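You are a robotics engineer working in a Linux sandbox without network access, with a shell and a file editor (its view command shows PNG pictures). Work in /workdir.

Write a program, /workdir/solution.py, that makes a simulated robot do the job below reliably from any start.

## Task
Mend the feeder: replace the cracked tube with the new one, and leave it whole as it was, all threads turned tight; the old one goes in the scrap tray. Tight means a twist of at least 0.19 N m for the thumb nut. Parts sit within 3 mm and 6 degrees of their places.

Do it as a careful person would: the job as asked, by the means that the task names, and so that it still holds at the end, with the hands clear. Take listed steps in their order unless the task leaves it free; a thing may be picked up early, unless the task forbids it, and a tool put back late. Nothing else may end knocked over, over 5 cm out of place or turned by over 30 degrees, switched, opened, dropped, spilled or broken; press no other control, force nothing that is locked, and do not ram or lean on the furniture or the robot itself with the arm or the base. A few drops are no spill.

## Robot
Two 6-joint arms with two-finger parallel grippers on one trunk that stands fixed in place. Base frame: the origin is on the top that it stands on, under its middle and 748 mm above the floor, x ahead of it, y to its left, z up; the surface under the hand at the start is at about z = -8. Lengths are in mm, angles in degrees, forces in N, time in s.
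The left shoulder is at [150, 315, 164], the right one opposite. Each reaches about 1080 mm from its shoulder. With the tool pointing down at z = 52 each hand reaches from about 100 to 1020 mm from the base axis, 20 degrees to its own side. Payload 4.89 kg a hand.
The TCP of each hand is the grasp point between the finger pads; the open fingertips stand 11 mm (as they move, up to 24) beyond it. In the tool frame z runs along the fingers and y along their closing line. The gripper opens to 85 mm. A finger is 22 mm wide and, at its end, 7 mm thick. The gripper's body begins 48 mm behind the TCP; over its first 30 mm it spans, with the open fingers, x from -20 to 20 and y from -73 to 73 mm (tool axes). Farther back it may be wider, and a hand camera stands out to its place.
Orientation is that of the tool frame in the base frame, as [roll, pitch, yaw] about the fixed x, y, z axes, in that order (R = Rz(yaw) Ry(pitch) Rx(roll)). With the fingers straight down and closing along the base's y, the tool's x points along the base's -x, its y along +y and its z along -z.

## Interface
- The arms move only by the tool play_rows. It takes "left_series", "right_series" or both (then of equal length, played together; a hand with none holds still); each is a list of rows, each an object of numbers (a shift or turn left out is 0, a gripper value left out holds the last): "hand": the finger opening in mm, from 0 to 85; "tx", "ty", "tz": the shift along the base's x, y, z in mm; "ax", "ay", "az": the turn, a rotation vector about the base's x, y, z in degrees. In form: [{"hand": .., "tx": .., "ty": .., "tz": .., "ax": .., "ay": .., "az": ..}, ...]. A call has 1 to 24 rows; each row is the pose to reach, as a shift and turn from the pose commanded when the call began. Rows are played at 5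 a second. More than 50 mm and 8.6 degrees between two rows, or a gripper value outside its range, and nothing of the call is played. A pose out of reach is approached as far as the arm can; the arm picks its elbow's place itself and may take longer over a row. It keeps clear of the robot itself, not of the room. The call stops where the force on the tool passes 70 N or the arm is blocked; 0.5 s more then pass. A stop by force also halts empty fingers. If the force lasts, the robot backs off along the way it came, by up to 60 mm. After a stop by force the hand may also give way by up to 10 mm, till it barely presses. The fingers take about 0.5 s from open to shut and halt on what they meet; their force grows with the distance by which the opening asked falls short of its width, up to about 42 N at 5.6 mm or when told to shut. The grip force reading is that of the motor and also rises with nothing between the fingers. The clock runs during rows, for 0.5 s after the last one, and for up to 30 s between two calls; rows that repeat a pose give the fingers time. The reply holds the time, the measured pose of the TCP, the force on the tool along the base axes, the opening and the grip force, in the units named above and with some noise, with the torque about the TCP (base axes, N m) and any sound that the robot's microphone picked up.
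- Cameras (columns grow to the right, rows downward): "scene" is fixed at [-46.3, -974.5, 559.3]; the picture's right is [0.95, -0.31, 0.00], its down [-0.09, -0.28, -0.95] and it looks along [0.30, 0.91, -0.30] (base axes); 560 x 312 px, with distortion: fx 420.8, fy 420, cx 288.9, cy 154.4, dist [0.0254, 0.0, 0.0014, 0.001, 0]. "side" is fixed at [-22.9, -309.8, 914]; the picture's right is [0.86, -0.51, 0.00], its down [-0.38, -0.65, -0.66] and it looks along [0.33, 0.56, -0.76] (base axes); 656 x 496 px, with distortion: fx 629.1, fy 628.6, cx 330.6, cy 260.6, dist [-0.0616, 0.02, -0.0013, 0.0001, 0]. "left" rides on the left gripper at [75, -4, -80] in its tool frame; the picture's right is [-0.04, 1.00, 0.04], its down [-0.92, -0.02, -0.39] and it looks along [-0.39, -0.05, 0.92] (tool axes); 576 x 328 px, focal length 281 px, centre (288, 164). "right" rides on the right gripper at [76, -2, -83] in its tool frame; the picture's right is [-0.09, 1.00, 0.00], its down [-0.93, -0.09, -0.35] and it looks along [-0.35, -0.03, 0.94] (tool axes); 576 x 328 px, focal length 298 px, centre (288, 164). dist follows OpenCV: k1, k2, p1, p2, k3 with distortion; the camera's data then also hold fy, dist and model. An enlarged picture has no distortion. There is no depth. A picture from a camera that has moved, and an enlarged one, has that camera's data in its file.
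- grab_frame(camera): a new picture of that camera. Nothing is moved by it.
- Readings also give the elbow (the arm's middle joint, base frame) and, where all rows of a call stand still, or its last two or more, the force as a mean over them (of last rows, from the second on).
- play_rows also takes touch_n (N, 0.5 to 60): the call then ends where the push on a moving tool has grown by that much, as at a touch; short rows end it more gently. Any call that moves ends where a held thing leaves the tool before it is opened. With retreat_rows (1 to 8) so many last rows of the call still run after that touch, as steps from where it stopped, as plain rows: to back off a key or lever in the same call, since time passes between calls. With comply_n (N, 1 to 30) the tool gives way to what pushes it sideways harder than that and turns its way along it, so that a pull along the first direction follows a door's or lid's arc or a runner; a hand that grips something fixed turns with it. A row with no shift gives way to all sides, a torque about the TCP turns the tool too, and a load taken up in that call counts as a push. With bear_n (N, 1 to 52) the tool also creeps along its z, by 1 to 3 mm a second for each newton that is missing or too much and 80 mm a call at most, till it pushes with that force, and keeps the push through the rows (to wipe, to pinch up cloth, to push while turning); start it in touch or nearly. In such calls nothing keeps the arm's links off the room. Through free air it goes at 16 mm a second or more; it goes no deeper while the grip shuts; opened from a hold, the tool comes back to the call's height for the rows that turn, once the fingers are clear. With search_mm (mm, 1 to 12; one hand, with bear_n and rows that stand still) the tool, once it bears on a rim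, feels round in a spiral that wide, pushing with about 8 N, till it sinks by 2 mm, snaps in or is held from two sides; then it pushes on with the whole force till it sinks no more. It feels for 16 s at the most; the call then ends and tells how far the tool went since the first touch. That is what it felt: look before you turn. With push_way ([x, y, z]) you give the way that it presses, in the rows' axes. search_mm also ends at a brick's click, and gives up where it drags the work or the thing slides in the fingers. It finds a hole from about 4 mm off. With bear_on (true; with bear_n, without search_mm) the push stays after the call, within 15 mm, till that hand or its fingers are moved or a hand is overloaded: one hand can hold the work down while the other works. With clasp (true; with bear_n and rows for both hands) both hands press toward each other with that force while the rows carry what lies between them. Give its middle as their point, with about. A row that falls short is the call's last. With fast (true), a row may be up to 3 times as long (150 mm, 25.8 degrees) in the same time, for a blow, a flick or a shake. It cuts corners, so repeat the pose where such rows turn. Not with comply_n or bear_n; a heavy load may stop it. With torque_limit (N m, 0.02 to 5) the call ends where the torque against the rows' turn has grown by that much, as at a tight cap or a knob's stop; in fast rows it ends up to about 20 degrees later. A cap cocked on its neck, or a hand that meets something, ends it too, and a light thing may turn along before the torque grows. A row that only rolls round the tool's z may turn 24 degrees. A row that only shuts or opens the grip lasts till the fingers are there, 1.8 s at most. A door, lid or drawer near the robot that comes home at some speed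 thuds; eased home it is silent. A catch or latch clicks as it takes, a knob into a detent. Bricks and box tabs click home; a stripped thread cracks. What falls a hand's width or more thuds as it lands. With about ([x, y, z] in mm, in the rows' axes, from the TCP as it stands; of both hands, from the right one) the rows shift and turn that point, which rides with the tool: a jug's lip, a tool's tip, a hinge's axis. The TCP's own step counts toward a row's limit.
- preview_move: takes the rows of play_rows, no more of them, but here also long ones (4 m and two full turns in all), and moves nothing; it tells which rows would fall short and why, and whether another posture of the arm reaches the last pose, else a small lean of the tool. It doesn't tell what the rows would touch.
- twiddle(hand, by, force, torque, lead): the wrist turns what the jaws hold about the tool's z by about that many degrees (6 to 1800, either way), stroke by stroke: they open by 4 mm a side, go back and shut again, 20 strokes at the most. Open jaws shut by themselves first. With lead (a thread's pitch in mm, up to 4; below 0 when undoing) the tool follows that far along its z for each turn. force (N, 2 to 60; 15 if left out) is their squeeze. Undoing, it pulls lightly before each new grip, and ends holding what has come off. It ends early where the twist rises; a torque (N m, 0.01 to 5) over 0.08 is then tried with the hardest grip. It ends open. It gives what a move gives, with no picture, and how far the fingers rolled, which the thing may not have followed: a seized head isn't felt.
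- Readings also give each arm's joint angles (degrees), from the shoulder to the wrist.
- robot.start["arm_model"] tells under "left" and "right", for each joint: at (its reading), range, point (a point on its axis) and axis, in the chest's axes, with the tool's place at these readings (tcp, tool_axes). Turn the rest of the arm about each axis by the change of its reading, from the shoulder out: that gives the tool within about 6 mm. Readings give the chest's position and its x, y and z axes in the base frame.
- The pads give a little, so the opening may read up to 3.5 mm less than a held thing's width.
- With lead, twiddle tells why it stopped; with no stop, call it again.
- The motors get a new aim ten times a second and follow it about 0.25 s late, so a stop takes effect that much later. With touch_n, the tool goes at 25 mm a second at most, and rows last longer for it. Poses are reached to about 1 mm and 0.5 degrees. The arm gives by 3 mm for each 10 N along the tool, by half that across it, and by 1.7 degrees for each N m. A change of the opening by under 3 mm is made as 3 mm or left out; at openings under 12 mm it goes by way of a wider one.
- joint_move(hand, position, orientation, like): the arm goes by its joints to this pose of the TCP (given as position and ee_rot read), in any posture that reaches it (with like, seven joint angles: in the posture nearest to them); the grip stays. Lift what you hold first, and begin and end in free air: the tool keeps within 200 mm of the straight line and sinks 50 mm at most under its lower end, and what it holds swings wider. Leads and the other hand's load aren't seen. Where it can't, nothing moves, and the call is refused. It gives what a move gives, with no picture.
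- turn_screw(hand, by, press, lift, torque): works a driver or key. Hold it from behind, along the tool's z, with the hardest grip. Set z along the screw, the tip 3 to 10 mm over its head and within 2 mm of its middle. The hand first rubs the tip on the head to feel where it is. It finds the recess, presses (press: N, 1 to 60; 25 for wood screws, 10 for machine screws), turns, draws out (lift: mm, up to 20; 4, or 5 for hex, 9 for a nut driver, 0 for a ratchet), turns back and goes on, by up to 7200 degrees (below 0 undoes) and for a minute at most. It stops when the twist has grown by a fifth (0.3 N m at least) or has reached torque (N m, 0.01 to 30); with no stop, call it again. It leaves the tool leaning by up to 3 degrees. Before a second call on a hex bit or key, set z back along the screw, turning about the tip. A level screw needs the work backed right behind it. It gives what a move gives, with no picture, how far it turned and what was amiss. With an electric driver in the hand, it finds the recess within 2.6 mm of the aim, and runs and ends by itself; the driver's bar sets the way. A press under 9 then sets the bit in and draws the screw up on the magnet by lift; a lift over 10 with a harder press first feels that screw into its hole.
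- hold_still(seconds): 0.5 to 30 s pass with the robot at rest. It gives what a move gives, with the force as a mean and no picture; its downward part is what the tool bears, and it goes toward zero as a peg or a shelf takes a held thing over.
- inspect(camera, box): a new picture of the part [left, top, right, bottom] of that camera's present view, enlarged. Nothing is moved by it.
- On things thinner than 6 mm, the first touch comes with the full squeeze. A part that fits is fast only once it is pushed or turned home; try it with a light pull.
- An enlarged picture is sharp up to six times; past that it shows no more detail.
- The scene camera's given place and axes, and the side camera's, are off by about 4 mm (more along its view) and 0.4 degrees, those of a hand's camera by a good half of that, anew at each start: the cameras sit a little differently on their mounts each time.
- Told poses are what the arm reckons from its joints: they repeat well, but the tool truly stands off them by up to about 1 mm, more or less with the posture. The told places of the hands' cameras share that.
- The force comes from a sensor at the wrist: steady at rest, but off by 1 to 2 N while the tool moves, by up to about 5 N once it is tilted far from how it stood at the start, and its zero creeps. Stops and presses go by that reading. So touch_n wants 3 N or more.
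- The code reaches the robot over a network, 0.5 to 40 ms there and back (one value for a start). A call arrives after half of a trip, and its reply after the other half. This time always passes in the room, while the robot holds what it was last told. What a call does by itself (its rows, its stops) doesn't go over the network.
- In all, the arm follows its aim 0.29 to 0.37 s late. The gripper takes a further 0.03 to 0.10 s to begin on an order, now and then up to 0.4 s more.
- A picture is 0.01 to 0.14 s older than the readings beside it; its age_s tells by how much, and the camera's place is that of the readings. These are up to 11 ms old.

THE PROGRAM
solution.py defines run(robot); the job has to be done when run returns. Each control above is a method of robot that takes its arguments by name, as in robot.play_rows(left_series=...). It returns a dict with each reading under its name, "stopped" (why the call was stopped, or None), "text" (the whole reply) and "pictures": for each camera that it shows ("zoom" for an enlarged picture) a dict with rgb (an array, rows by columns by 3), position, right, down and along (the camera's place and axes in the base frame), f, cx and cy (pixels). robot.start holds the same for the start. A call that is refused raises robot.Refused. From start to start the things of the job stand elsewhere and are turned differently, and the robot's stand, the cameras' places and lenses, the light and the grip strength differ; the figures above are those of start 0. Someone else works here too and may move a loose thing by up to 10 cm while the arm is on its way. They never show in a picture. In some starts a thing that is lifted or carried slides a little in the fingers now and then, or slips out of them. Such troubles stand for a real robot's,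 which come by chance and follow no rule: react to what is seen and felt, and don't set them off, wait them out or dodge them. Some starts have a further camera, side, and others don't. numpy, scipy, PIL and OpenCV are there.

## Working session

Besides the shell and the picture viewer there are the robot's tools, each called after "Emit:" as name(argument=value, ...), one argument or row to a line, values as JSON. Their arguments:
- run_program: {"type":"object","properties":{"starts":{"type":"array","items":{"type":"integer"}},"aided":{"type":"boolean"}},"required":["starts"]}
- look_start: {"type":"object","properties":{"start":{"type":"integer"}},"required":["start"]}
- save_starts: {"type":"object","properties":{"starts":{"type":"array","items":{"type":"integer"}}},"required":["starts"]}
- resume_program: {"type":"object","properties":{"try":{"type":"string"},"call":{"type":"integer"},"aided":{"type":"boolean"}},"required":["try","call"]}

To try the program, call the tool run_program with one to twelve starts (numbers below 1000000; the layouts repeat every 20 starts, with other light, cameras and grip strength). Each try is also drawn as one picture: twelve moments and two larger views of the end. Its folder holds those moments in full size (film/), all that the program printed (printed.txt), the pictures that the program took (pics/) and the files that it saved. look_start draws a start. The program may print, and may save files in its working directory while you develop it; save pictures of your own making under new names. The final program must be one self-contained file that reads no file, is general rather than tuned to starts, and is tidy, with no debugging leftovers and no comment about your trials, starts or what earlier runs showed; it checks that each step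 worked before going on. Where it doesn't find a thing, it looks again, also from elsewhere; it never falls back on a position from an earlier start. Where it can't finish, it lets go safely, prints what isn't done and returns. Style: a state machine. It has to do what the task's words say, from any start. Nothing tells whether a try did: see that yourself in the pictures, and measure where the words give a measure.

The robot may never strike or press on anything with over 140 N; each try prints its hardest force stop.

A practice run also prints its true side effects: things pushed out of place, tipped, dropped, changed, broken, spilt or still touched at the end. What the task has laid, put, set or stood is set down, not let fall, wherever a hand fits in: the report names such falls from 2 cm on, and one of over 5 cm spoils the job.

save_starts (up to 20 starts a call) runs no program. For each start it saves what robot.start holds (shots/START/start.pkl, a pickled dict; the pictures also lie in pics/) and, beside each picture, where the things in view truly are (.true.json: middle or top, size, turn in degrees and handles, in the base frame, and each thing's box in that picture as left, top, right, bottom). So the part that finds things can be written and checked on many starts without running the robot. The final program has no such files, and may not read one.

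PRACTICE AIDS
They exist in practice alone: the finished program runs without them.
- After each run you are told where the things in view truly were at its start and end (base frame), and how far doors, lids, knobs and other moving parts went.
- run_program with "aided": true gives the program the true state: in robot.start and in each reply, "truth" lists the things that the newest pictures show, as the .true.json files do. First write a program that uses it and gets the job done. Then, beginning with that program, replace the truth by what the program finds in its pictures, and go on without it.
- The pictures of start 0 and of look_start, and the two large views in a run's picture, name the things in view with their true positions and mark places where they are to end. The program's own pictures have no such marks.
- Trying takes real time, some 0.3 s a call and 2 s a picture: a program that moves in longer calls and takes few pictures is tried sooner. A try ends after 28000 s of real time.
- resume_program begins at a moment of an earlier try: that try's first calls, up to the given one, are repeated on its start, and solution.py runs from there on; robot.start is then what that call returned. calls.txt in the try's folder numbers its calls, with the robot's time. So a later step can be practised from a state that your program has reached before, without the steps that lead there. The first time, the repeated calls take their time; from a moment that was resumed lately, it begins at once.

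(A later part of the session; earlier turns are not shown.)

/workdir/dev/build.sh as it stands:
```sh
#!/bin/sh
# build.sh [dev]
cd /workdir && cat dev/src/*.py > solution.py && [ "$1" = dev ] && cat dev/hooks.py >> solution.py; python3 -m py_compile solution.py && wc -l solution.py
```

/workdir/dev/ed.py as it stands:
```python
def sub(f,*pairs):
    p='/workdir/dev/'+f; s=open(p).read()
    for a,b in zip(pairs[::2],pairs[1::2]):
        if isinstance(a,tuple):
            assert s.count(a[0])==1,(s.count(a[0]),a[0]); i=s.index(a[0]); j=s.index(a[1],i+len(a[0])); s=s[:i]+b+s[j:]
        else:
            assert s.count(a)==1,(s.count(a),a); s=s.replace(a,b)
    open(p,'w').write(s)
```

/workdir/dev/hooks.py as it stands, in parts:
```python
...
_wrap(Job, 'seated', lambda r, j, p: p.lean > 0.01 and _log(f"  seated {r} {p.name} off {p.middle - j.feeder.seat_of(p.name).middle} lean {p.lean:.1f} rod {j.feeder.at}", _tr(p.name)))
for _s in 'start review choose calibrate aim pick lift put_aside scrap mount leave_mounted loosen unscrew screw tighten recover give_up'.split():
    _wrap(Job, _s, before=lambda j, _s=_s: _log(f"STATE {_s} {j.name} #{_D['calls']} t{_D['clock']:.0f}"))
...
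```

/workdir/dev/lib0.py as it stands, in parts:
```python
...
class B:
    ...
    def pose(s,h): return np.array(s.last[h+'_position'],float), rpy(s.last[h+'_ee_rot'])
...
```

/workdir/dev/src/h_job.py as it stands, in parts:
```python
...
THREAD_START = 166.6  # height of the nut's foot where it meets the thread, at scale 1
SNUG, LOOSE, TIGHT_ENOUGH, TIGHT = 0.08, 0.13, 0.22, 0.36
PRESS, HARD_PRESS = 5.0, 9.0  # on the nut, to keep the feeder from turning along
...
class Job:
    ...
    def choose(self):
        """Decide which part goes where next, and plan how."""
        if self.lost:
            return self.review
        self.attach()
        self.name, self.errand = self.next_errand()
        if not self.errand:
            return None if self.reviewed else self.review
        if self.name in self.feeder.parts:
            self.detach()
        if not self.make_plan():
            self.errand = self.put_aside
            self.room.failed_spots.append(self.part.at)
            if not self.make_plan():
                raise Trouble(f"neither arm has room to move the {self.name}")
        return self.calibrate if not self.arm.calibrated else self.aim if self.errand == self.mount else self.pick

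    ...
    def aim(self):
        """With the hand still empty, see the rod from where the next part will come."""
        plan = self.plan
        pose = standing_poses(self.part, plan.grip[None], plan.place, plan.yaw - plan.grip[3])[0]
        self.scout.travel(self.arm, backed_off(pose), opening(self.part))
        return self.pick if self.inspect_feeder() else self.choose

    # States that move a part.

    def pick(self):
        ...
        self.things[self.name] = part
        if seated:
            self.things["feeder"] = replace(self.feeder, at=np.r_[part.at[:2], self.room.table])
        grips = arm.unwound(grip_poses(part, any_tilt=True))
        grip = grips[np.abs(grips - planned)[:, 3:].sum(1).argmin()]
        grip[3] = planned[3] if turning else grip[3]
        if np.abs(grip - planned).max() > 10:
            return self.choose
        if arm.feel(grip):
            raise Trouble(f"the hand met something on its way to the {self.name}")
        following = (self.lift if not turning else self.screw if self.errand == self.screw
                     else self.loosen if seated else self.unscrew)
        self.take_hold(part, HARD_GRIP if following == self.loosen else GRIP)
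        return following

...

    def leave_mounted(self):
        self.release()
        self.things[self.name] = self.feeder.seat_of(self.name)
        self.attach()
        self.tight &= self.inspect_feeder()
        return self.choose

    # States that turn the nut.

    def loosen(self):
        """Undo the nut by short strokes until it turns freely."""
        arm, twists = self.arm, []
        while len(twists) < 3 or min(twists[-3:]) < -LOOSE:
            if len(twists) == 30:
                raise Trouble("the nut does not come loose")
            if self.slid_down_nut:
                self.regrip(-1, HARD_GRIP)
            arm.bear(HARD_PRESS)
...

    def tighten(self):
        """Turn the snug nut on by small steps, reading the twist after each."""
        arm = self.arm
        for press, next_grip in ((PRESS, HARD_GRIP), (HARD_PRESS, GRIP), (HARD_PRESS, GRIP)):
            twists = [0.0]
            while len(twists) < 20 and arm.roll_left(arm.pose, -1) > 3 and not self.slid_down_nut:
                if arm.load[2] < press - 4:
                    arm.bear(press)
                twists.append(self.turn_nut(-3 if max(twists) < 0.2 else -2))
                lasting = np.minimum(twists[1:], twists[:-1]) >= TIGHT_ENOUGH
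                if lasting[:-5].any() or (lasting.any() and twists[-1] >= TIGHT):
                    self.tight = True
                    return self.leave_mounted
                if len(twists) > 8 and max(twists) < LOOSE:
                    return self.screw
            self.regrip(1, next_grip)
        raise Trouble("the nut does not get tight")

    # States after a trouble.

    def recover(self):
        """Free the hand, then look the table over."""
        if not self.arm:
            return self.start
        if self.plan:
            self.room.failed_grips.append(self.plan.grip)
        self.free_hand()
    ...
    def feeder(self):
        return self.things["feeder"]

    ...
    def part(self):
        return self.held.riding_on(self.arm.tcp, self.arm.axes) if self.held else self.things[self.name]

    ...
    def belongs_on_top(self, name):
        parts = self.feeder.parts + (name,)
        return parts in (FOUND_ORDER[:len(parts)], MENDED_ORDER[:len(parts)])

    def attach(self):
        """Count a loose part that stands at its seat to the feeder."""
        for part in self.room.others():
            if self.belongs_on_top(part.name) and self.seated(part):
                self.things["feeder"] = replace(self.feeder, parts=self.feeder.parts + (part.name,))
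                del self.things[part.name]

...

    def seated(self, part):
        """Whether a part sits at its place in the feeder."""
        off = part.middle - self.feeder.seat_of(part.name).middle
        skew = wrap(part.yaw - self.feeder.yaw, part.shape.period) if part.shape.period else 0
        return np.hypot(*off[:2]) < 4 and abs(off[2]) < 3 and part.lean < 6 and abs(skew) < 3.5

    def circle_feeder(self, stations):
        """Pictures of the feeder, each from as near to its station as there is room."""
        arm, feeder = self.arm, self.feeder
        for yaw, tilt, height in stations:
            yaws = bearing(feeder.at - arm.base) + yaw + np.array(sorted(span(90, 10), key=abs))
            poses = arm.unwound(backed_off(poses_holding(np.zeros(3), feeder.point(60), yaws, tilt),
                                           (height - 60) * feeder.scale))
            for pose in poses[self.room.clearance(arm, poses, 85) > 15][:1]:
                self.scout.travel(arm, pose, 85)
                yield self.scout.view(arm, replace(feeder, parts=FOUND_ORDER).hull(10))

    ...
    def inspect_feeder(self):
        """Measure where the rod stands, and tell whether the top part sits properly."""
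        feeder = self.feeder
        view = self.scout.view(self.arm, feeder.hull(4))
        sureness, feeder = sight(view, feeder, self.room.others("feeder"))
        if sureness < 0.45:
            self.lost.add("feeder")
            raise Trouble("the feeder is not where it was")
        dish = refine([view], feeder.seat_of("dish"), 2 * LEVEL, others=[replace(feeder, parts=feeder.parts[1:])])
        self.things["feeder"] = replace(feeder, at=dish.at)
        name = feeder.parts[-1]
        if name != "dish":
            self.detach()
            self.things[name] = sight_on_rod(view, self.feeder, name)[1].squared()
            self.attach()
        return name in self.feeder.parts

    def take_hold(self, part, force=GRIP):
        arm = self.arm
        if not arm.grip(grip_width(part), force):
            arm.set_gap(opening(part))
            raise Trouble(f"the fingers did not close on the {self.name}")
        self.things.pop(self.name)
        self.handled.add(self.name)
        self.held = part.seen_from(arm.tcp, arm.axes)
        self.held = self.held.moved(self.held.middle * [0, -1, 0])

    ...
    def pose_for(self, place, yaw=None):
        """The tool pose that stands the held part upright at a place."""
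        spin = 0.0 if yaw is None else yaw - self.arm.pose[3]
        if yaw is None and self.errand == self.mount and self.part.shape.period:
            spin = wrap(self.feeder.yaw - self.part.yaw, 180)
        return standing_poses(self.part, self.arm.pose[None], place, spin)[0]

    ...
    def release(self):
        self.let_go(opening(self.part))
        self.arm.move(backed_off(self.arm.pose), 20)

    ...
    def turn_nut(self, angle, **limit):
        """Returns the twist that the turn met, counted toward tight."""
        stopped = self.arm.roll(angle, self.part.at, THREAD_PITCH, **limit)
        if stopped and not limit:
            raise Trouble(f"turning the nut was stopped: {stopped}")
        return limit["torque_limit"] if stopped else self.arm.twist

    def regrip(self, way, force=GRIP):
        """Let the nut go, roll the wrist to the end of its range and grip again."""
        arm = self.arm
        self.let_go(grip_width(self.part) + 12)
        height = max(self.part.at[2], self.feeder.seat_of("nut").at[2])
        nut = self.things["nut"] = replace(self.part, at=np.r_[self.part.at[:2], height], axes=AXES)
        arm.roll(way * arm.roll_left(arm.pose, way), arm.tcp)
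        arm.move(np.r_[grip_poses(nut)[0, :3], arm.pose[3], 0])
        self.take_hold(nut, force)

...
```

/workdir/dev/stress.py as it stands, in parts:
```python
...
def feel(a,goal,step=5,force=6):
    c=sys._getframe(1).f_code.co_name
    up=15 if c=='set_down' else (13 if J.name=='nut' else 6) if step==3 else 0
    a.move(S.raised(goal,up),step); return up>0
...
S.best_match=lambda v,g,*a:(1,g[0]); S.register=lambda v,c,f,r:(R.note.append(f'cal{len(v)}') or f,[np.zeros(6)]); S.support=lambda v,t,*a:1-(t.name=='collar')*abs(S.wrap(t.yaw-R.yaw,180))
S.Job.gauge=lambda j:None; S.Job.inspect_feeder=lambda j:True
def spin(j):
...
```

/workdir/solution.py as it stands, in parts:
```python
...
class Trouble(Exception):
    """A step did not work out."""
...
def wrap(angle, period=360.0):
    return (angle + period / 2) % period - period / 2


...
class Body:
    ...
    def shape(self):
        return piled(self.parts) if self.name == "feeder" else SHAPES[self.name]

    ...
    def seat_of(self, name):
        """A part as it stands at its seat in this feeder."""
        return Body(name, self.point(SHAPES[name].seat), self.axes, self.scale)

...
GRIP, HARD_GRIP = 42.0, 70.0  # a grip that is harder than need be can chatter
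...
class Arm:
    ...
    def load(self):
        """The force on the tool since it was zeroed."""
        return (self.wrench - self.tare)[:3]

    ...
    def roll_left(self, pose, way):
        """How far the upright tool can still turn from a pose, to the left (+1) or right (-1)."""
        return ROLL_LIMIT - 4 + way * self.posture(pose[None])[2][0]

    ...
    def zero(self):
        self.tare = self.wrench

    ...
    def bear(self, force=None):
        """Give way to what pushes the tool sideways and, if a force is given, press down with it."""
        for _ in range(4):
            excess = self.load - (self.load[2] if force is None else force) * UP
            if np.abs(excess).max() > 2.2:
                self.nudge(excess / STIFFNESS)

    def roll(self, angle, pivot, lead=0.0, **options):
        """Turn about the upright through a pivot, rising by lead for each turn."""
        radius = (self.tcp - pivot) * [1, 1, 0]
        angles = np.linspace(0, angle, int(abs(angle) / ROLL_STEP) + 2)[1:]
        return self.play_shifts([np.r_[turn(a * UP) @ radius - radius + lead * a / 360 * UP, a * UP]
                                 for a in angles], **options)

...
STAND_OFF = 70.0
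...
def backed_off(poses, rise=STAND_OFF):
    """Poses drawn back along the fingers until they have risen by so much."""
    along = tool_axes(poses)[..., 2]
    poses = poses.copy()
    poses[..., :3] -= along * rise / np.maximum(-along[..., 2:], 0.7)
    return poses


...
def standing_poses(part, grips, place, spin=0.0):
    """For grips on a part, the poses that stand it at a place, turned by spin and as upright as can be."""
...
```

Emit:
run_program(
  starts=[8,14,11,3,63,5],
  aided=true,
)

```text
start 8: the program ran to its end; ended at 910 s after 596 calls; force stops 0; side effects: none; picture: runs/021_start8/film.png
truly, at the start (base frame, mm): feeder dish middle [253.0, 155.0, 87.0], turned -124.0 degrees; new tube middle [208.0, -33.0, 25.0], turned 84.0 degrees; perch collar middle [253.0, 155.0, 78.0], turned -124.0 degrees; short tube middle [253.0, 155.0, 104.0], turned -124.0 degrees; feeder roof middle [253.0, 155.0, 145.0], turned -124.0 degrees; thumb nut middle [253.0, 155.0, 181.0], turned -124.0 degrees; cracked tube middle [253.0, 155.0, 43.0], turned -124.0 degrees; scrap tray top [346.0, 361.0, 0.0], turned -102.0 degrees; scrap tray middle [346.0, 361.0, 9.0], turned -102.0 degrees; leaflet middle [520.0, -46.0, 121.0], turned -108.0 degrees; bird seed carton middle [713.0, 507.0, 88.0], turned -146.0 degrees
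truly, at the end (base frame, mm): feeder dish middle [252.0, 155.0, 87.0], turned -124.0 degrees; new tube middle [252.0, 154.0, 43.0], turned 79.0 degrees; perch collar middle [252.0, 154.0, 78.0], turned -125.0 degrees; short tube middle [252.0, 155.0, 104.0], turned -123.0 degrees; feeder roof middle [253.0, 154.0, 145.0], turned -127.0 degrees; thumb nut middle [252.0, 155.0, 181.0], turned -97.0 degrees; cracked tube middle [343.0, 357.0, 29.0], turned -123.0 degrees; scrap tray top [347.0, 361.0, 0.0], turned -102.0 degrees
end 909.6 596 105
nut/p/up23 roof/p/up33 nut/m/down37

start 14: the program ran to its end; ended at 1046 s after 736 calls; force stops 0; side effects: none; picture: runs/021_start14/film.png
truly, at the start (base frame, mm): feeder dish middle [319.0, 84.0, 86.0], turned -74.0 degrees; new tube middle [251.0, -93.0, 23.0], turned 100.0 degrees; perch collar middle [319.0, 84.0, 77.0], turned -74.0 degrees; short tube middle [319.0, 84.0, 103.0], turned -74.0 degrees; feeder roof middle [319.0, 84.0, 147.0], turned -74.0 degrees; thumb nut middle [319.0, 84.0, 183.0], turned -74.0 degrees; cracked tube middle [319.0, 84.0, 41.0], turned -74.0 degrees; scrap tray top [337.0, 336.0, -4.0], turned -74.0 degrees; bird seed carton middle [626.0, 619.0, 89.0], turned -98.0 degrees; leaflet middle [599.0, 157.0, 135.0], turned -82.0 degrees
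truly, at the end (base frame, mm): feeder dish middle [317.0, 81.0, 86.0], turned -75.0 degrees; new tube middle [317.0, 81.0, 41.0], turned 27.0 degrees; perch collar middle [317.0, 80.0, 77.0], turned -77.0 degrees; short tube middle [317.0, 80.0, 103.0], turned -72.0 degrees; feeder roof middle [316.0, 81.0, 146.0], turned -103.0 degrees; thumb nut middle [317.0, 81.0, 183.0], turned -22.0 degrees; cracked tube middle [338.0, 335.0, 27.0], turned -74.0 degrees; scrap tray top [337.0, 336.0, -4.0], turned -74.0 degrees
end 1045.8 736 163
nut/p/tip19 roof/p/up10 roof/m/down30 nut/m/down34

start 11: the program ran to its end; ended at 939 s after 656 calls; force stops 0; side effects: none; picture: runs/021_start11/film.png
truly, at the start (base frame, mm): feeder dish middle [346.0, -65.0, 88.0], turned -143.0 degrees; new tube middle [246.0, -275.0, 27.0], turned -136.0 degrees; perch collar middle [346.0, -65.0, 80.0], turned -143.0 degrees; short tube middle [346.0, -65.0, 105.0], turned -143.0 degrees; feeder roof middle [346.0, -65.0, 147.0], turned -143.0 degrees; thumb nut middle [346.0, -65.0, 182.0], turned -143.0 degrees; cracked tube middle [346.0, -65.0, 45.0], turned -143.0 degrees; scrap tray top [279.0, 198.0, 2.0], turned -72.0 degrees; leaflet middle [568.0, 64.0, 137.0], turned -73.0 degrees
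truly, at the end (base frame, mm): feeder dish middle [346.0, -65.0, 88.0], turned -143.0 degrees; new tube middle [346.0, -64.0, 45.0], turned -97.0 degrees; perch collar middle [347.0, -64.0, 80.0], turned 37.0 degrees; short tube middle [346.0, -65.0, 105.0], turned -146.0 degrees; feeder roof middle [346.0, -65.0, 147.0], turned -143.0 degrees; thumb nut middle [346.0, -65.0, 182.0], turned -55.0 degrees; cracked tube middle [280.0, 201.0, 31.0], turned -143.0 degrees; scrap tray top [279.0, 198.0, 2.0], turned -72.0 degrees
pick: the new tube is not where it was
end 938.5 656 140
nut/p/tip10 roof/p/up16 nut/m/down35

start 3: the program ran to its end; ended at 928 s after 635 calls; force stops 0; side effects: none; picture: runs/021_start3/film.png
truly, at the start (base frame, mm): feeder dish middle [350.0, -131.0, 87.0], turned -58.0 degrees; new tube middle [390.0, -275.0, 28.0], turned 86.0 degrees; perch collar middle [350.0, -131.0, 79.0], turned -58.0 degrees; short tube middle [350.0, -131.0, 103.0], turned -58.0 degrees; feeder roof middle [350.0, -131.0, 143.0], turned -58.0 degrees; thumb nut middle [350.0, -131.0, 178.0], turned -58.0 degrees; cracked tube middle [350.0, -131.0, 46.0], turned -58.0 degrees; scrap tray top [347.0, 152.0, 4.0], turned -83.0 degrees; leaflet middle [600.0, -175.0, 139.0], turned -100.0 degrees; scrap tray middle [347.0, 152.0, 13.0], turned -83.0 degrees; bird seed carton middle [637.0, 333.0, 93.0], turned -109.0 degrees
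truly, at the end (base frame, mm): feeder dish middle [349.0, -131.0, 87.0], turned -58.0 degrees; new tube middle [350.0, -132.0, 46.0], turned 24.0 degrees; perch collar middle [349.0, -132.0, 79.0], turned -57.0 degrees; short tube middle [350.0, -131.0, 103.0], turned -62.0 degrees; feeder roof middle [350.0, -132.0, 143.0], turned -49.0 degrees; thumb nut middle [349.0, -131.0, 178.0], turned 6.0 degrees; cracked tube middle [350.0, 151.0, 32.0], turned -57.0 degrees; scrap tray top [347.0, 152.0, 4.0], turned -83.0 degrees
end 927.6 635 114
nut/p/up42 roof/p/up10 roof/m/down41 nut/m/down18

start 63: the program ran to its end; ended at 947 s after 632 calls; force stops 0; side effects: none; picture: runs/021_start63/film.png
truly, at the start (base frame, mm): feeder dish middle [349.0, -131.0, 87.0], turned -58.0 degrees; new tube middle [390.0, -275.0, 28.0], turned 86.0 degrees; perch collar middle [349.0, -131.0, 79.0], turned -58.0 degrees; short tube middle [349.0, -131.0, 103.0], turned -58.0 degrees; feeder roof middle [349.0, -131.0, 143.0], turned -58.0 degrees; thumb nut middle [349.0, -131.0, 178.0], turned -58.0 degrees; cracked tube middle [349.0, -131.0, 46.0], turned -58.0 degrees; scrap tray top [347.0, 152.0, 4.0], turned -83.0 degrees; leaflet middle [600.0, -175.0, 139.0], turned -100.0 degrees; scrap tray middle [347.0, 152.0, 13.0], turned -83.0 degrees
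truly, at the end (base frame, mm): feeder dish middle [350.0, -132.0, 87.0], turned -59.0 degrees; new tube middle [350.0, -131.0, 46.0], turned 86.0 degrees; perch collar middle [350.0, -131.0, 79.0], turned -59.0 degrees; short tube middle [351.0, -132.0, 103.0], turned -59.0 degrees; feeder roof middle [349.0, -132.0, 143.0], turned -66.0 degrees; thumb nut middle [350.0, -132.0, 178.0], turned 65.0 degrees; cracked tube middle [348.0, 154.0, 32.0], turned -57.0 degrees; scrap tray top [347.0, 152.0, 4.0], turned -83.0 degrees
end 947.0 632 122
nut/p/up36 roof/p/up19 roof/m/down13 nut/m/down34

start 5: the program ran to its end; ended at 1015 s after 683 calls; force stops 0; side effects: none; picture: runs/021_start5/film.png
truly, at the start (base frame, mm): feeder dish middle [303.0, -107.0, 86.0], turned -17.0 degrees; new tube middle [273.0, -274.0, 22.0], turned -50.0 degrees; perch collar middle [303.0, -107.0, 77.0], turned -17.0 degrees; short tube middle [303.0, -107.0, 103.0], turned -17.0 degrees; feeder roof middle [303.0, -107.0, 146.0], turned -17.0 degrees; thumb nut middle [303.0, -107.0, 183.0], turned -17.0 degrees; cracked tube middle [303.0, -107.0, 41.0], turned -17.0 degrees; scrap tray top [247.0, 201.0, -5.0], turned -65.0 degrees; leaflet middle [567.0, 29.0, 131.0], turned -80.0 degrees
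truly, at the end (base frame, mm): feeder dish middle [303.0, -107.0, 86.0], turned -18.0 degrees; new tube middle [303.0, -107.0, 40.0], turned -68.0 degrees; perch collar middle [304.0, -107.0, 76.0], turned -19.0 degrees; short tube middle [304.0, -107.0, 103.0], turned -19.0 degrees; feeder roof middle [303.0, -107.0, 146.0], turned -20.0 degrees; thumb nut middle [303.0, -107.0, 183.0], turned 90.0 degrees; cracked tube middle [249.0, 195.0, 26.0], turned -17.0 degrees; scrap tray top [247.0, 201.0, -5.0], turned -65.0 degrees
end 1014.5 683 134
nut/p/tip29 roof/p/up30 nut/m/down11
```

```bash
cd /workdir/dev; rm -rf src_021; cp -r src src_021; cat tw.py pk.py; python tw.py '021*' | cut -c1-200; python pk.py '021*' | cut -c1-200
```

```text
import re,sys
for run in sys.argv[1:]:
    st=None; out=''; prev=''
    for l in open(f'/workdir/runs/{run}/log.txt'):
        if l.startswith('STATE'):
            if st=='tighten': print(run[-3:],out)
            st=l.split()[1]; out=l.split()[3]+' '+prev+' |'
        m=re.search(r' (\w+)<\S+ n\d+ \[(.*?)\] g(\S+) F\[(.*?)\] M(\S+)',l)
        if m:
            p=[float(x) for x in m[2].split()]; F=[round(float(x)) for x in m[4].split()]
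            prev=f" {p[3]:.0f}:{m[5].replace('0.','.')}" if m[1]=='roll' else f" {m[1][0]}{F}{m[5].replace('0.','.')}".replace(', ',',')
            out+=prev
import sys,re,glob
for run in sorted(sum((glob.glob('/workdir/runs/'+r) for r in sys.argv[1:]),[])):
    out=[]; st=None
    for l in open(run+'/log.txt'):
        if l.startswith('STATE'):
            st=l.split()[1]
            if st=='mount': out.append([l.split()[2][:3],0])
        elif st=='mount' and 'feel<mount' in l and 'stopped' in l: out[-1][1]+=1
    print(run[-11:],' '.join(f'{a}{b}' for a,b in out))
021_start11 new1 col3 sho1 rin1 roo1 nut0 nut4
021_start14 new1 col4 col1 col4 sho1 rin1 roo0 nut0 nut1
/021_start3 new1 col1 sho1 rin1 roo0 nut0 nut1
/021_start5 new3 col1 sho1 rin1 roo1 nut0 nut7
021_start63 new1 col1 sho1 rin1 roo0 nut0 nut1
/021_start8 new1 col1 sho1 rin1 roo1 nut0 nut1
Traceback (most recent call last):
  File "/workdir/dev/tw.py", line 4, in <module>
    for l in open(f'/workdir/runs/{run}/log.txt'):
             ~~~~^^^^^^^^^^^^^^^^^^^^^^^^^^^^^^^^
FileNotFoundError: [Errno 2] No such file or directory: '/workdir/runs/021*/log.txt'
```

```bash
cd /workdir/dev; python tw.py $(cd ../runs; ls -d 021*) | cut -c1-260; grep -n "STATE mount collar\|seated" ../runs/021_start14/log.txt | sed 's/  */ /g' | cut -c1-200; grep -n "onrod" ../runs/021_start14/log.txt | grep collar | sed 's/  */ /g' | cut -c1-200
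```

```text
t11 #639  -41:.22 | -44:.25 -46:.27 -48:.31 -50:.28 -52:.29 -54:.27 -56:.24
t14 #717  -30:.11 | -33:.20 -35:.18 -37:.16 -39:.24 -41:.19 -43:.27 -45:.29 -47:.34 -49:.39
rt3 #615  50:.16 | 48:.18 45:.19 42:.22 40:.24 38:.26 36:.27 34:.29 32:.33 30:.36
rt5 #655  32:.09 | 29:.09 26:.11 23:.10 20:.10 17:.14 14:.13 11:.13 8:.17 5:.19 2:.21 -0:.21 -2:.20 -4:.24 -6:.26 -8:.22 -10:.21 -12:.18 -14:.25 -16:.27
t63 #606  130:.12 | 127:.14 124:.11 121:.03 118:.10 115:.12 112:.17 109:.18 106:.19 103:.20 100:.25 98:.24 96:.25 94:.28 92:.33 90:.34 88:.32
rt8 #573  74:.10 | 71:.05 68:.04 65:.10 62:.13 59:.14 56:.16 54:.19 50:.24 48:.26 46:.26 44:.32 42:.34 40:.36
116: seated False nut off [-135.1 -21.1 -178.5] lean 90.7 rod [318.6 83.7 -8.5] TRUE [183.0, 63.0, 5.0] yaw -103.0 tilt 90
122: seated False nut off [-135.1 -21.1 -178.5] lean 90.7 rod [318.6 83.7 -8.5] TRUE [183.0, 63.0, 5.0] yaw -103.0 tilt 90
351:STATE mount collar #288 t453
410:STATE mount collar #333 t517
498:STATE mount collar #394 t610
376: onrod v82 0.80 collar mid [319.3 83.2 75.3] lean 0.2 yaw -71 TRUE [318.0, 81.0, 77.0] yaw -70.0 tilt 0
423: onrod v89 0.78 collar mid [319.1 83.9 75.1] lean 0.3 yaw -78 TRUE [319.0, 81.0, 77.0] yaw -78.0 tilt 0
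453: onrod v92 0.82 collar mid [320.9 82.3 75.6] lean 0.1 yaw -79 TRUE [319.0, 81.0, 77.0] yaw -78.0 tilt 0
523: onrod v112 0.78 collar mid [319.5 83.7 75.5] lean 0.9 yaw -78 TRUE [318.0, 81.0, 77.0] yaw -78.0 tilt 180
531: onrod v113 0.82 collar mid [320. 81.9 75.8] lean 0.2 yaw -78 TRUE [318.0, 81.0, 77.0] yaw -78.0 tilt 180
```

```bash
cd /workdir/dev; sed -n 340,432p ../runs/021_start14/log.txt | sed 's/  */ /g; s/\[ /[/g; s/ \]/]/g; s/stopped in row/STOP/; s/array//g' | cut -c1-150
```

```text
 onrod v75 0.87 new tube mid [320. 85.8 39.3] lean 1.2 yaw -75 TRUE [319.0, 83.0, 41.0] yaw 26.0 tilt 0
STATE pick collar #280 t438
 r#281 t440 l travel<pick n10 [89.3 175. 460.4 19.9 45.] g79.1/0 F[0.9 -1. -0.9] M0.03 
 r#282 t443 l travel<pick n10 [89.1 174.4 84.9 20.2 45.2] g79.1/0 F[0.8 -1. 0.1] M0.01 
 sight v76 0.87 collar mid [162.7 201. 1.4] lean 0.0 yaw -116 moved [2. 0.6 0.] TRUE [159.0, 201.0, 3.0] yaw -116.0 tilt 0
 r#284 t448 l feel<pick n20 [154.2 197.4 18. 23.4 44.8] g79.1/0 F[0.1 -1.4 -0.4] M0.01 
 r#285 t449 l feel<pick n1 [157. 198.4 15. 23.9 44.8] g79.1/0 F[0.8 -1.1 -0.5] M0.01 
 r#286 t450 l set_gap<grip n2 [156.9 198.4 15.1 23.9 44.9] g55.7/26 F[-0.6 0.1 0.2] M-0.01 
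STATE lift collar #286 t450
 r#287 t452 l feel<lift n3 [157. 198.7 23.1 23.9 44.9] g55.7/26 F[0.1 0.1 -1.1] M0.00 
 r#288 t453 l lift<<module> n3 [157.1 198.6 47.6 23.9 44.9] g55.7/27 F[0. 0.2 -1.] M-0.03 
STATE mount collar #288 t453
 r#289 t455 l travel<carry_over n6 [157. 198.9 223. 23.9 44.8] g55.7/26 F[-0.1 -0.5 -1.2] M0.02 
 r#290 t457 l travel<carry_over n7 [316.9 78.6 222.3 64.9 44.9] g55.7/27 F[0. -0.5 -1.9] M-0.25 
 sight v77 0.90 feeder mid [319.3 84.2 84.8] lean 0.0 yaw -75 moved [0.2 -0.6 0.] TRUE [318.0, 83.0, 86.0] yaw -74.0 tilt 0
 gauge v78 collar mid [319.6 84.4 209.] lean 0.4 yaw -75 change(tool) [-0.4 0. -0.3] TRUE [318.0, 81.0, 210.0] yaw -71.0 tilt 1
 r#293 t458 l feel<mount n3 [316.8 78.9 212.4 64.9 45.] g55.7/26 F[0.3 -0.2 0.4] M0.04 
 r#294 t460 l feel<mount n20 [316.4 79. 201.6 64.8 45.] g55.7/27 F[0.5 0. -0.3] M0.02 STOP 6 (left hand): the force 
 r#295 t461 l mount<<module> n1 [316.7 79.1 208.4 64.8 44.9] g55.7/27 F[0.3 0.1 -0.5] M0.01 
 gauge v79 collar mid [319.2 85. 195.2] lean 0.2 yaw -75 change(tool) [-0.1 0.3 -0.1] TRUE [318.0, 81.0, 197.0] yaw -71.0 tilt 0
 r#297 t462 l feel<mount n1 [316.2 78.3 208.5 65.4 44.9] g55.7/27 F[0.1 0.2 -0.4] M0.00 
 r#298 t463 l feel<mount n20 [316.6 78.8 201.2 65.4 45.] g55.7/27 F[1.3 1.8 1.2] M0.01 STOP 5 (left hand): the force 
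 r#299 t464 l mount<<module> n1 [316.2 78.2 208.5 65.3 44.9] g55.7/27 F[0.2 -0.2 -0.5] M0.02 
 gauge v80 collar mid [318.5 84.2 195.4] lean 0.2 yaw -75 change(tool) [-0. 0.1 -0.] TRUE [317.0, 80.0, 197.0] yaw -71.0 tilt 0
 r#301 t465 l feel<mount n1 [316.3 77.5 208.2 65.4 44.9] g55.7/27 F[0.4 -0.1 -0.1] M0.03 
 r#302 t466 l feel<mount n20 [316. 77.6 202.3 65.4 45.] g55.7/26 F[0.9 0.8 0.6] M0.04 STOP 4 (left hand): the force 
 r#303 t467 l mount<<module> n1 [315.9 77.4 209.4 65.3 44.9] g55.7/26 F[0.6 -0.2 -0.7] M0.05 
 gauge v81 collar mid [319. 83.1 196.4] lean 0.2 yaw -75 change(tool) [-0.1 -0.8 -0.1] TRUE [317.0, 79.0, 198.0] yaw -71.0 tilt 1
 r#305 t468 l feel<mount n1 [316.6 79.3 209. 65.3 44.9] g55.7/27 F[0.4 -0.2 -0.3] M0.05 
 r#306 t472 l feel<mount n20 [316.9 79.4 149.9 65.4 44.9] g55.7/27 F[0.4 0. 0.4] M0.05 
 r#307 t477 l feel<mount n20 [316.9 79.5 91.6 65.4 44.9] g55.7/26 F[0.2 0. 0.2] M0.03 
 r#308 t478 l feel<mount n3 [317.1 79.4 88.6 65.3 44.7] g55.7/27 F[0.8 0.3 2.] M0.04 STOP 3 (left hand): the force 
STATE leave_mounted collar #308 t478
 r#309 t479 l set_gap<let_go n2 [316.1 79.8 88.6 65.3 44.7] g80.0/0 F[0.5 0.1 0.9] M0.06 
 r#310 t481 l release<leave_mounted n5 [286.2 17.4 159.2 65.1 44.7] g80.0/0 F[0.4 0.4 0.4] M0.05 
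 sight v82 0.76 feeder mid [318.7 83.1 84.8] lean 0.0 yaw -75 moved [-0.4 -1.6 0.] TRUE [318.0, 82.0, 86.0] yaw -74.0 tilt 0
 onrod v82 0.80 collar mid [319.3 83.2 75.3] lean 0.2 yaw -71 TRUE [318.0, 81.0, 77.0] yaw -70.0 tilt 0
STATE choose collar #311 t481
 plan left collar (([319.2, 77.3, 88.7, 89.2, 45.]), ([185., -125., -10.]), 89)
STATE pick collar #311 t481
 r#312 t483 l travel<pick n4 [318.2 7.5 159. 89. 44.9] g80.0/0 F[0.7 0.5 0.3] M-0.04 
 sight v83 0.80 collar mid [318.5 83.4 75.3] lean 0.0 yaw -70 moved [-0.8 0.2 0.] TRUE [318.0, 81.0, 77.0] yaw -70.0 tilt 0
 r#314 t488 l feel<pick n20 [318.5 77.9 88.8 89.4 44.9] g80.0/0 F[1.1 0.1 0.5] M0.01 
 r#315 t489 l set_gap<grip n2 [318.5 77.7 89.2 89.5 44.9] g56.4/44 F[0. -0.3 0.2] M0.00 
STATE lift collar #315 t489
 r#316 t490 l feel<lift n2 [318.4 77.9 97. 89.5 44.9] g56.4/43 F[-0.1 0.2 -1.8] M-0.01 
 r#317 t493 l lift<<module> n11 [317.9 78.5 220.7 89.5 44.9] g56.4/43 F[-0.3 0.1 -1.6] M-0.04 
STATE put_aside collar #317 t493
 r#318 t494 l travel<carry_over n2 [317.5 78.7 260.8 89.5 44.9] g56.4/43 F[-0.3 0.1 -1.5] M-0.06 
 r#319 t497 l travel<carry_over n11 [185.2 -130.6 85.5 89.4 45.] g56.4/43 F[0. 0.7 -1.2] M-0.02 
 gauge v84 collar mid [184.7 -124.7 72.8] lean 0.2 yaw -70 change(tool) [-1. 0.5 -0.7] TRUE [185.0, -126.0, 74.0] yaw -71.0 tilt 0
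 r#321 t498 l set_down<put_aside n1 [185. -130.7 83.9 89.3 45.] g56.4/43 F[0. 0.5 -1.1] M0.01 
 r#322 t502 l feel<set_down n17 [185. -130.4 14.4 89.4 45.] g55.7/40 F[-0.4 0.1 -1.] M-0.04 STOP 16 (left hand): the force 
 r#323 t503 l set_gap<let_go n2 [185. -130.5 15.1 89.4 45.] g80.0/0 F[-0.4 0.2 -0.3] M-0.03 
 r#324 t504 l release<set_down n5 [184.3 -200.8 86. 89.4 45.] g80.0/0 F[-0.1 0.6 -0.7] M-0.04 
STATE choose collar #324 t504
 plan left collar (([184.5, -130.4, 14.8, 89.6, 45.]), ([318.5, 83.2, 64.1]), 85)
STATE aim collar #324 t504
 r#325 t506 l travel<aim n7 [312.3 7.7 159.3 85. 44.8] g80.0/0 F[-0.5 -0.3 -0.7] M-0.01 
 sight v85 0.73 feeder mid [318.6 83.5 84.8] lean 0.0 yaw -75 moved [0. 0.3 0.] TRUE [318.0, 82.0, 86.0] yaw -74.0 tilt 0
 onrod v85 0.97 new tube mid [319.4 85.5 39.2] lean 1.1 yaw -75 TRUE [319.0, 83.0, 41.0] yaw 26.0 tilt 0
STATE pick collar #326 t506
 r#327 t508 l travel<pick n7 [183.9 -201. 84.5 89.2 45.2] g80.0/0 F[-0.2 0.6 -0.4] M0.01 
 sight v86 0.86 collar mid [185.4 -123.3 1.4] lean 0.0 yaw -74 moved [0.8 1.2 0.] TRUE [185.0, -126.0, 3.0] yaw -74.0 tilt 0
 r#329 t513 l feel<pick n20 [184.8 -132.8 18.4 85.9 44.7] g80.0/0 F[-0.6 -0.3 -0.3] M-0.04 
 r#330 t514 l feel<pick n1 [185. -129.6 15.4 85.8 44.8] g80.0/0 F[-0.3 -0.1 -0.2] M0.00 
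 r#331 t515 l set_gap<grip n2 [185. -129.6 15.4 85.8 44.8] g56.4/41 F[0. 0.1 0.5] M-0.03 
STATE lift collar #331 t515
 r#332 t516 l feel<lift n2 [185.2 -129.4 23.7 85.8 44.8] g56.4/42 F[-0.2 0. -1.4] M-0.04 
 r#333 t517 l lift<<module> n3 [185.5 -129.5 48.5 85.8 44.8] g56.4/42 F[0. 0. -1.3] M-0.02 
STATE mount collar #333 t517
 r#334 t520 l travel<carry_over n11 [318.6 77.6 263.4 84.9 44.8] g56.4/42 F[-0.7 0.2 -1.] M-0.10 
 r#335 t521 l travel<carry_over n2 [317.9 77.1 222.3 84.9 44.8] g56.4/42 F[0. 0.2 -0.8] M-0.01 
 sight v87 0.93 feeder mid [318.3 83.2 84.8] lean 0.0 yaw -75 moved [-0.1 -0.3 0.] TRUE [318.0, 82.0, 86.0] yaw -74.0 tilt 0
 gauge v88 collar mid [317.9 83.5 208.8] lean 0.1 yaw -75 change(tool) [-0.5 0.6 -0.3] TRUE [318.0, 81.0, 210.0] yaw -76.0 tilt 0
 r#338 t522 l feel<mount n2 [318.6 77.1 212. 84.9 44.8] g56.4/42 F[-0.2 0.1 0.] M-0.03 
 r#339 t527 l feel<mount n20 [318.3 77.6 153.3 84.9 44.7] g55.9/40 F[-0.4 0.1 0.5] M-0.02 
 r#340 t532 l feel<mount n20 [318.4 77.4 94.7 84.9 44.7] g55.9/40 F[0.1 -0.1 0.2] M0.02 
 r#341 t533 l feel<mount n4 [318.2 76.8 89. 85. 44.9] g55.7/38 F[0.1 -0.3 0.3] M0.02 STOP 4 (left hand): the force 
STATE leave_mounted collar #341 t533
 r#342 t534 l set_gap<let_go n2 [318. 76.8 89.7 85. 44.9] g80.0/0 F[0. 0.1 0.6] M-0.01 
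 r#343 t536 l release<leave_mounted n5 [311.3 7.6 160.1 85. 44.8] g80.0/0 F[0.1 0.2 -0.1] M0.00 
 sight v89 0.72 feeder mid [318.8 83. 84.8] lean 0.0 yaw -75 moved [0.4 -0.5 0.] TRUE [318.0, 82.0, 86.0] yaw -74.0 tilt 0
 onrod v89 0.78 collar mid [319.1 83.9 75.1] lean 0.3 yaw -78 TRUE [319.0, 81.0, 77.0] yaw -78.0 tilt 0
STATE choose collar #344 t536
 plan left short tube (([409.8, 197.3, 23.9, 90. , 15.]), ([235., 200., -10.]), 90)
VIA short tube 15
STATE pick short tube #344 t536
 r#345 t538 l travel<pick n3 [311.7 7.7 260.8 85. 44.7] g74.1/0 F[0. -0.2 0.] M0.00 
 r#346 t539 l travel<pick n6 [410.1 178.7 160.3 89.9 14.9] g74.1/0 F[1.5 0.8 0.1] M0.18 
 r#347 t540 l travel<pick n2 [410.2 178.5 93.8 89.9 15.1] g74.1/0 F[1.9 0.8 0.5] M0.20 
 sight v90 1.00 short tube mid [410.4 201.7 11.8] lean 0.0 yaw -75 moved [0.6 1.9 0.] TRUE [410.0, 201.0, 13.0] yaw -74.0 tilt 0
 r#349 t544 l feel<pick n15 [410.9 198.4 23.8 89.9 15.] g74.1/0 F[1.7 1.1 0.7] M0.19 
```

```bash
cd /workdir/dev; sed -n 450,525p ../runs/021_start14/log.txt | grep -v "travel<" | sed 's/  */ /g; s/\[ /[/g; s/ \]/]/g; s/stopped in row/STOP/; s/array//g' | cut -c1-150
```

```text
STATE aim short tube #360 t559
 sight v92 0.80 feeder mid [320.8 82.6 84.8] lean 0.0 yaw -75 moved [2.2 -0.3 0.] TRUE [318.0, 82.0, 86.0] yaw -74.0 tilt 0
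 onrod v92 0.82 collar mid [320.9 82.3 75.6] lean 0.1 yaw -79 TRUE [319.0, 81.0, 77.0] yaw -78.0 tilt 0
STATE choose short tube #362 t562
 plan left collar (([321. , 76.4, 89.1, 91.2, 45.]), ([210., -150., -10.]), 91)
STATE pick collar #362 t562
 sight v93 0.80 collar mid [318.9 83.5 75.6] lean 0.0 yaw -79 moved [-2. 1.2 0.] TRUE [319.0, 81.0, 77.0] yaw -78.0 tilt 0
 r#365 t570 l feel<pick n20 [319.1 77.3 89.2 91.1 45.1] g80.0/0 F[-1.6 -1.3 -0.3] M-0.20 
 r#366 t572 l set_gap<grip n2 [319.1 77.2 89.3 91.1 45.1] g55.9/42 F[0.1 0.2 0.3] M-0.01 
STATE lift collar #366 t572
 r#367 t572 l feel<lift n2 [319. 77.1 96.7 91.1 45.1] g55.9/42 F[-0.5 0.4 -1.2] M-0.07 
 r#368 t575 l lift<<module> n11 [319. 77.2 220.2 91.1 45.1] g55.9/41 F[0.3 0.2 -1.3] M0.02 
STATE put_aside collar #368 t575
 !! play_shifts Trouble('the part slipped out of the fingers')
 !! put_aside Trouble('the part slipped out of the fingers')
STATE recover collar #370 t579
 r#371 t581 l free_hand<recover n7 [211.3 -226.6 154.7 91.1 45.] g53.6/0 F[-0.3 0.8 -0.2] M-0.02 
STATE review collar #371 t581
 r#373 t588 r man_lookouts<look_from_above n7 [304.1 -230.3 655.6 0. -18.1] g85.1/0 F[0.3 0.2 0.1] M0.02 
 sight v94 0.85 feeder mid [319. 80.5 84.8] lean 0.0 yaw -75 moved [-1.1 -1.9 0.] TRUE [318.0, 82.0, 86.0] yaw -74.0 tilt 0
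 sight v95 0.93 tray mid [337.1 331.9 5.4] lean 0.0 yaw 16 moved [-1.1 -2.2 0.] 
 sight v96 0.92 nut mid [188.3 96.6 5.6] lean 0.0 yaw -0 moved [0.2 -1.2 0.] TRUE [188.0, 98.0, 7.0] yaw -177.0 tilt 0
 sight v97 0.91 roof mid [360.7 -77. 11.7] lean 0.0 yaw -75 moved [0.7 -1.6 0.] TRUE [360.0, -76.0, 13.0] yaw -101.0 tilt 0
 sight v98 0.95 ring mid [185.5 23.4 -2.7] lean 0.0 yaw -75 moved [0.4 -2. 0.] TRUE [185.0, 25.0, -1.0] yaw -75.0 tilt 0
 sight v99 0.92 cracked tube mid [338.7 334.1 25.3] lean 0.0 yaw -75 moved [0.3 0.5 0.] TRUE [338.0, 335.0, 27.0] yaw -74.0 tilt 0
 sight v100 1.04 short tube mid [235.8 198.7 11.8] lean 0.0 yaw -75 moved [0.3 -1.3 0.] TRUE [235.0, 200.0, 13.0] yaw -74.0 tilt 0
 exam v104 0.81 collar mid [254.9 -125.8 1.] lean 0.0 yaw -81 TRUE [254.0, -124.0, 3.0] yaw -81.0 tilt 180
 found collar mid [254.9 -125.8 1.] lean 0.0 yaw -81 1.112 TRUE [254.0, -124.0, 3.0] yaw -81.0 tilt 180
STATE choose collar #384 t588
 plan left collar (([251.1, -130.3, 14.5, 49.4, 45.]), ([320.1, 82.5, 64.1]), 55)
 r#385 t596 r employ<make_plan n7 [59.2 -201.2 679.9 39.8 -0.] g85.1/0 F[0.6 0.6 -0.6] M0.01 
STATE aim collar #385 t596
 sight v105 0.76 feeder mid [319.2 83.1 84.8] lean 0.0 yaw -75 moved [-0.9 0.7 0.] TRUE [318.0, 82.0, 86.0] yaw -74.0 tilt 0
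 onrod v105 0.95 new tube mid [320.1 84.6 39.4] lean 1.1 yaw -75 TRUE [319.0, 83.0, 41.0] yaw 25.0 tilt 0
STATE pick collar #387 t599
 sight v106 0.86 collar mid [257.1 -121.6 1.] lean 0.0 yaw -81 moved [2.1 4.2 0.] TRUE [254.0, -124.0, 3.0] yaw -81.0 tilt 180
 r#390 t606 l feel<pick n20 [250.7 -129.1 17.9 48.9 44.9] g79.1/0 F[-1.1 -0.7 1.4] M0.13 
 r#391 t606 l feel<pick n1 [253.5 -125.5 14.6 48.9 44.9] g79.1/0 F[-0.8 -0.1 1.3] M0.16 
 r#392 t608 l set_gap<grip n2 [253.5 -125.5 14.8 48.9 44.9] g55.9/34 F[-0.2 0.1 0.2] M-0.01 
STATE lift collar #392 t608
 r#393 t609 l feel<lift n2 [253.4 -125.4 22.7 48.9 44.9] g55.9/32 F[0.3 -0.3 -1.9] M0.03 
 r#394 t610 l lift<<module> n3 [253.5 -125.2 47.5 48.9 44.9] g55.9/33 F[0.3 0. -1.5] M0.01 
STATE mount collar #394 t610
 sight v107 0.93 feeder mid [319.2 83. 84.8] lean 0.0 yaw -75 moved [-0. -0.1 0.] TRUE [318.0, 82.0, 86.0] yaw -74.0 tilt 0
 gauge v108 collar mid [319.1 83. 209.7] lean 0.3 yaw -75 change(tool) [-0.9 0.1 -0.7] TRUE [317.0, 80.0, 211.0] yaw -77.0 tilt 179
 r#399 t615 l feel<mount n3 [316.2 78.6 211.9 55.1 44.9] g55.9/32 F[-0.2 -0.2 -0.4] M0.03 
 r#400 t617 l feel<mount n20 [316.3 78.9 201.2 55.1 44.9] g55.9/32 F[-0.2 0.3 -0.7] M-0.01 STOP 6 (left hand): the force 
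 r#401 t618 l mount<<module> n1 [316.3 78.9 208.1 55.1 44.8] g55.9/32 F[-0.1 -0.2 -1.2] M-0.01 
 gauge v109 collar mid [319. 83.6 195.1] lean 0.2 yaw -75 change(tool) [0.3 0.4 0.2] TRUE [317.0, 80.0, 196.0] yaw -77.0 tilt 179
 r#403 t619 l feel<mount n1 [315.9 77.9 208.3 55.1 44.8] g55.9/32 F[0. -0.1 -1.4] M-0.03 
 r#404 t620 l feel<mount n20 [316.3 77.8 202.3 55.1 44.7] g55.7/31 F[0. -0.1 -0.9] M-0.01 STOP 4 (left hand): the force 
 r#405 t621 l mount<<module> n1 [316.1 77.7 208.8 55.2 44.8] g55.7/31 F[-0.2 0. -1.1] M-0.03 
 gauge v110 collar mid [320. 81.6 195.7] lean 0.2 yaw -75 change(tool) [0.1 -1.4 0.1] TRUE [317.0, 79.0, 198.0] yaw -78.0 tilt 178
 r#407 t622 l feel<mount n1 [313.7 77.8 208.8 55.2 44.9] g55.7/31 F[-0.1 -0.2 -0.9] M0.01 
 r#408 t623 l feel<mount n20 [314.1 77.8 202.5 55.1 44.9] g55.7/31 F[0.2 -0.4 0.3] M0.00 STOP 4 (left hand): the force 
 r#409 t624 l mount<<module> n1 [314.4 77.8 209.8 55.1 44.8] g55.7/31 F[-0.2 -0.1 -1.3] M-0.03 
 gauge v111 collar mid [317.8 82. 196.6] lean 0.2 yaw -75 change(tool) [0.1 0.5 0.1] TRUE [315.0, 79.0, 198.0] yaw -78.0 tilt 179
 r#411 t625 l feel<mount n1 [315.8 79.2 209.6 55.1 44.7] g55.7/31 F[-0.5 -0.3 -0.8] M-0.04 
 r#412 t629 l feel<mount n20 [316.1 79.9 150.9 55.1 44.8] g55.7/32 F[0. 0. -0.5] M0.01 
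 r#413 t634 l feel<mount n20 [316.4 80.2 91.2 55.1 44.8] g55.7/32 F[-0.5 0. -0.4] M-0.03 
 r#414 t635 l feel<mount n3 [316.5 79.9 88.1 55.2 44.9] g55.7/31 F[-0.3 0. 0.6] M-0.04 STOP 3 (left hand): the force 
STATE leave_mounted collar #414 t635
 r#415 t636 l set_gap<let_go n2 [316.5 79.9 88. 55.2 44.9] g80.0/0 F[-0.4 0.2 -0.1] M-0.05 
 r#416 t638 l release<leave_mounted n5 [276.5 22.7 158.2 55.1 44.9] g80.0/0 F[-0.1 0.1 -0.3] M-0.03 
 sight v112 0.77 feeder mid [318.8 82.9 84.8] lean 0.0 yaw -75 moved [-0.4 -0.2 0.] TRUE [318.0, 81.0, 86.0] yaw -74.0 tilt 0
 onrod v112 0.78 collar mid [319.5 83.7 75.5] lean 0.9 yaw -78 TRUE [318.0, 81.0, 77.0] yaw -78.0 tilt 180
STATE choose collar #417 t638
 plan left short tube None
```

```bash
cd /workdir/dev
python - <<'E'
from ed import sub
sub('src/h_job.py',
'''        return self.pick if self.inspect_feeder() else self.choose
''','''        self.inspect_feeder()
        self.attach()
        return self.pick if self.belongs_on_top(self.name) else self.choose
''',
('''    def leave_mounted(self):''','''    # States that turn the nut.'''),
'''    def leave_mounted(self):
        """Let the part go and see how it sits."""
        self.release()
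        self.things[self.name] = self.feeder.seat_of(self.name)
        self.attach()
        self.inspect_feeder()
        self.tight &= self.seated(self.part)
        return self.turn_true if 2.5 < abs(self.skew(self.part)) < 15 else self.choose

    def turn_true(self):
        """Grip the mounted part again as it was held, and turn it to the yaw that it had at first."""
        self.reach_for(backed_off(self.arm.pose, -STAND_OFF))
        self.take_hold(self.part)
        self.arm.roll(self.skew(self.part), self.part.at)
        return self.leave_mounted

''',
'''        if arm.feel(grip):
            raise Trouble(f"the hand met something on its way to the {self.name}")
''','''        self.reach_for(grip)
''',
'''    def take_hold(self''','''    def reach_for(self, grip):
        if self.arm.feel(grip):
            raise Trouble(f"the hand met something on its way to the {self.name}")

    def take_hold(self''',
('''    def seated(self, part):''','''    def circle_feeder'''),
'''    def skew(self, part):
        """The turn that would bring a part to its yaw in the feeder."""
        return wrap(self.feeder.yaw - part.yaw, part.shape.period) if part.shape.period else 0.0

    def seated(self, part):
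        """Whether a part sits at its place in the feeder."""
        off = part.middle - self.feeder.seat_of(part.name).middle
        return np.hypot(*off[:2]) < 4 and abs(off[2]) < 3 and part.lean < 6 and abs(self.skew(part)) < 4.5

''',
('''        spin = 0.0 if yaw is None else yaw''','''        return standing_poses(self.part, self.arm.pose[None]'''),
'''        spin = self.skew(self.part) * (self.errand == self.mount) if yaw is None else yaw - self.arm.pose[3]
''',
'''"""Measure where the rod stands, and tell whether the top part sits properly."""''','''"""Measure where the rod stands, and how the top part sits on it."""''',
'''            self.attach()
        return name in self.feeder.parts
''','',
('''    def tighten(self):''','''    # States after a trouble.'''),
'''    def tighten(self):
        """Turn the snug nut tight; a scant twist is tried again with a new grip and a new zero."""
        for press, wanted, next_grip in ((PRESS, TIGHT, HARD_GRIP), *[(HARD_PRESS, BARELY_TIGHT, GRIP)] * 2):
            twist = self.wind_up(press)
            if twist >= wanted:
                self.tight = True
                return self.leave_mounted
            self.regrip(1, next_grip)
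            if twist < SNUG:
                return self.screw
        raise Trouble("the nut does not get tight")

''',
'''    def regrip(self''','''    def wind_up(self, press):
        """Turn the nut on by small steps. Returns the most twist that lasted over two of them."""
        arm, twists = self.arm, [self.arm.twist]
        while True:
            if arm.load[2] < press - 4:
                arm.bear(press)
            twists.append(self.turn_nut(-3 if max(twists) < 0.2 else -2))
            lasting = np.minimum(twists[1:], twists[:-1])
            tight = lasting >= BARELY_TIGHT
            spent = len(twists) > 20 or arm.roll_left(arm.pose, -1) < 3 or self.slid_down_nut
            if spent or tight[:-5].any() or (tight.any() and twists[-1] >= MOST_TWIST):
                return lasting.max()

    def regrip(self''',
'SNUG, LOOSE, TIGHT_ENOUGH, TIGHT = 0.08, 0.13, 0.22, 0.36','SNUG, LOOSE, BARELY_TIGHT, TIGHT, MOST_TWIST = 0.08, 0.13, 0.22, 0.27, 0.36')
E
sed -i 's/S.Job.inspect_feeder=lambda j:True/S.Job.inspect_feeder=lambda j:len(j.feeder.parts)>1 and j.detach()/' mock.py stress.py
sed -i 's/leave_mounted loosen/leave_mounted turn_true loosen/' hooks.py
python mock.py 0 0 4 | cut -c1-100; ./build.sh dev; grep -n "TIGHT" ../solution.py
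```

```text
0 sim 310 cpu 5 l cal5 l l l l l l l l l l l l
4 sim 343 cpu 6 l cal5 l l l l l l-cra r cal5 r r r r r r r
1835 solution.py
1204:SNUG, LOOSE, BARELY_TIGHT, TIGHT, MOST_TWIST = 0.08, 0.13, 0.22, 0.27, 0.36
1467:        for press, wanted, next_grip in ((PRESS, TIGHT, HARD_GRIP), *[(HARD_PRESS, BARELY_TIGHT, GRIP)] * 2):
1745:            tight = lasting >= BARELY_TIGHT
```

```bash
cd /workdir/dev; sed -i 's/            if twist < SNUG:/            if twist < LOOSE:/' src/h_job.py; ./build.sh dev; grep -n "twist < " ../solution.py
```

```text
1835 solution.py
1473:            if twist < LOOSE:
```

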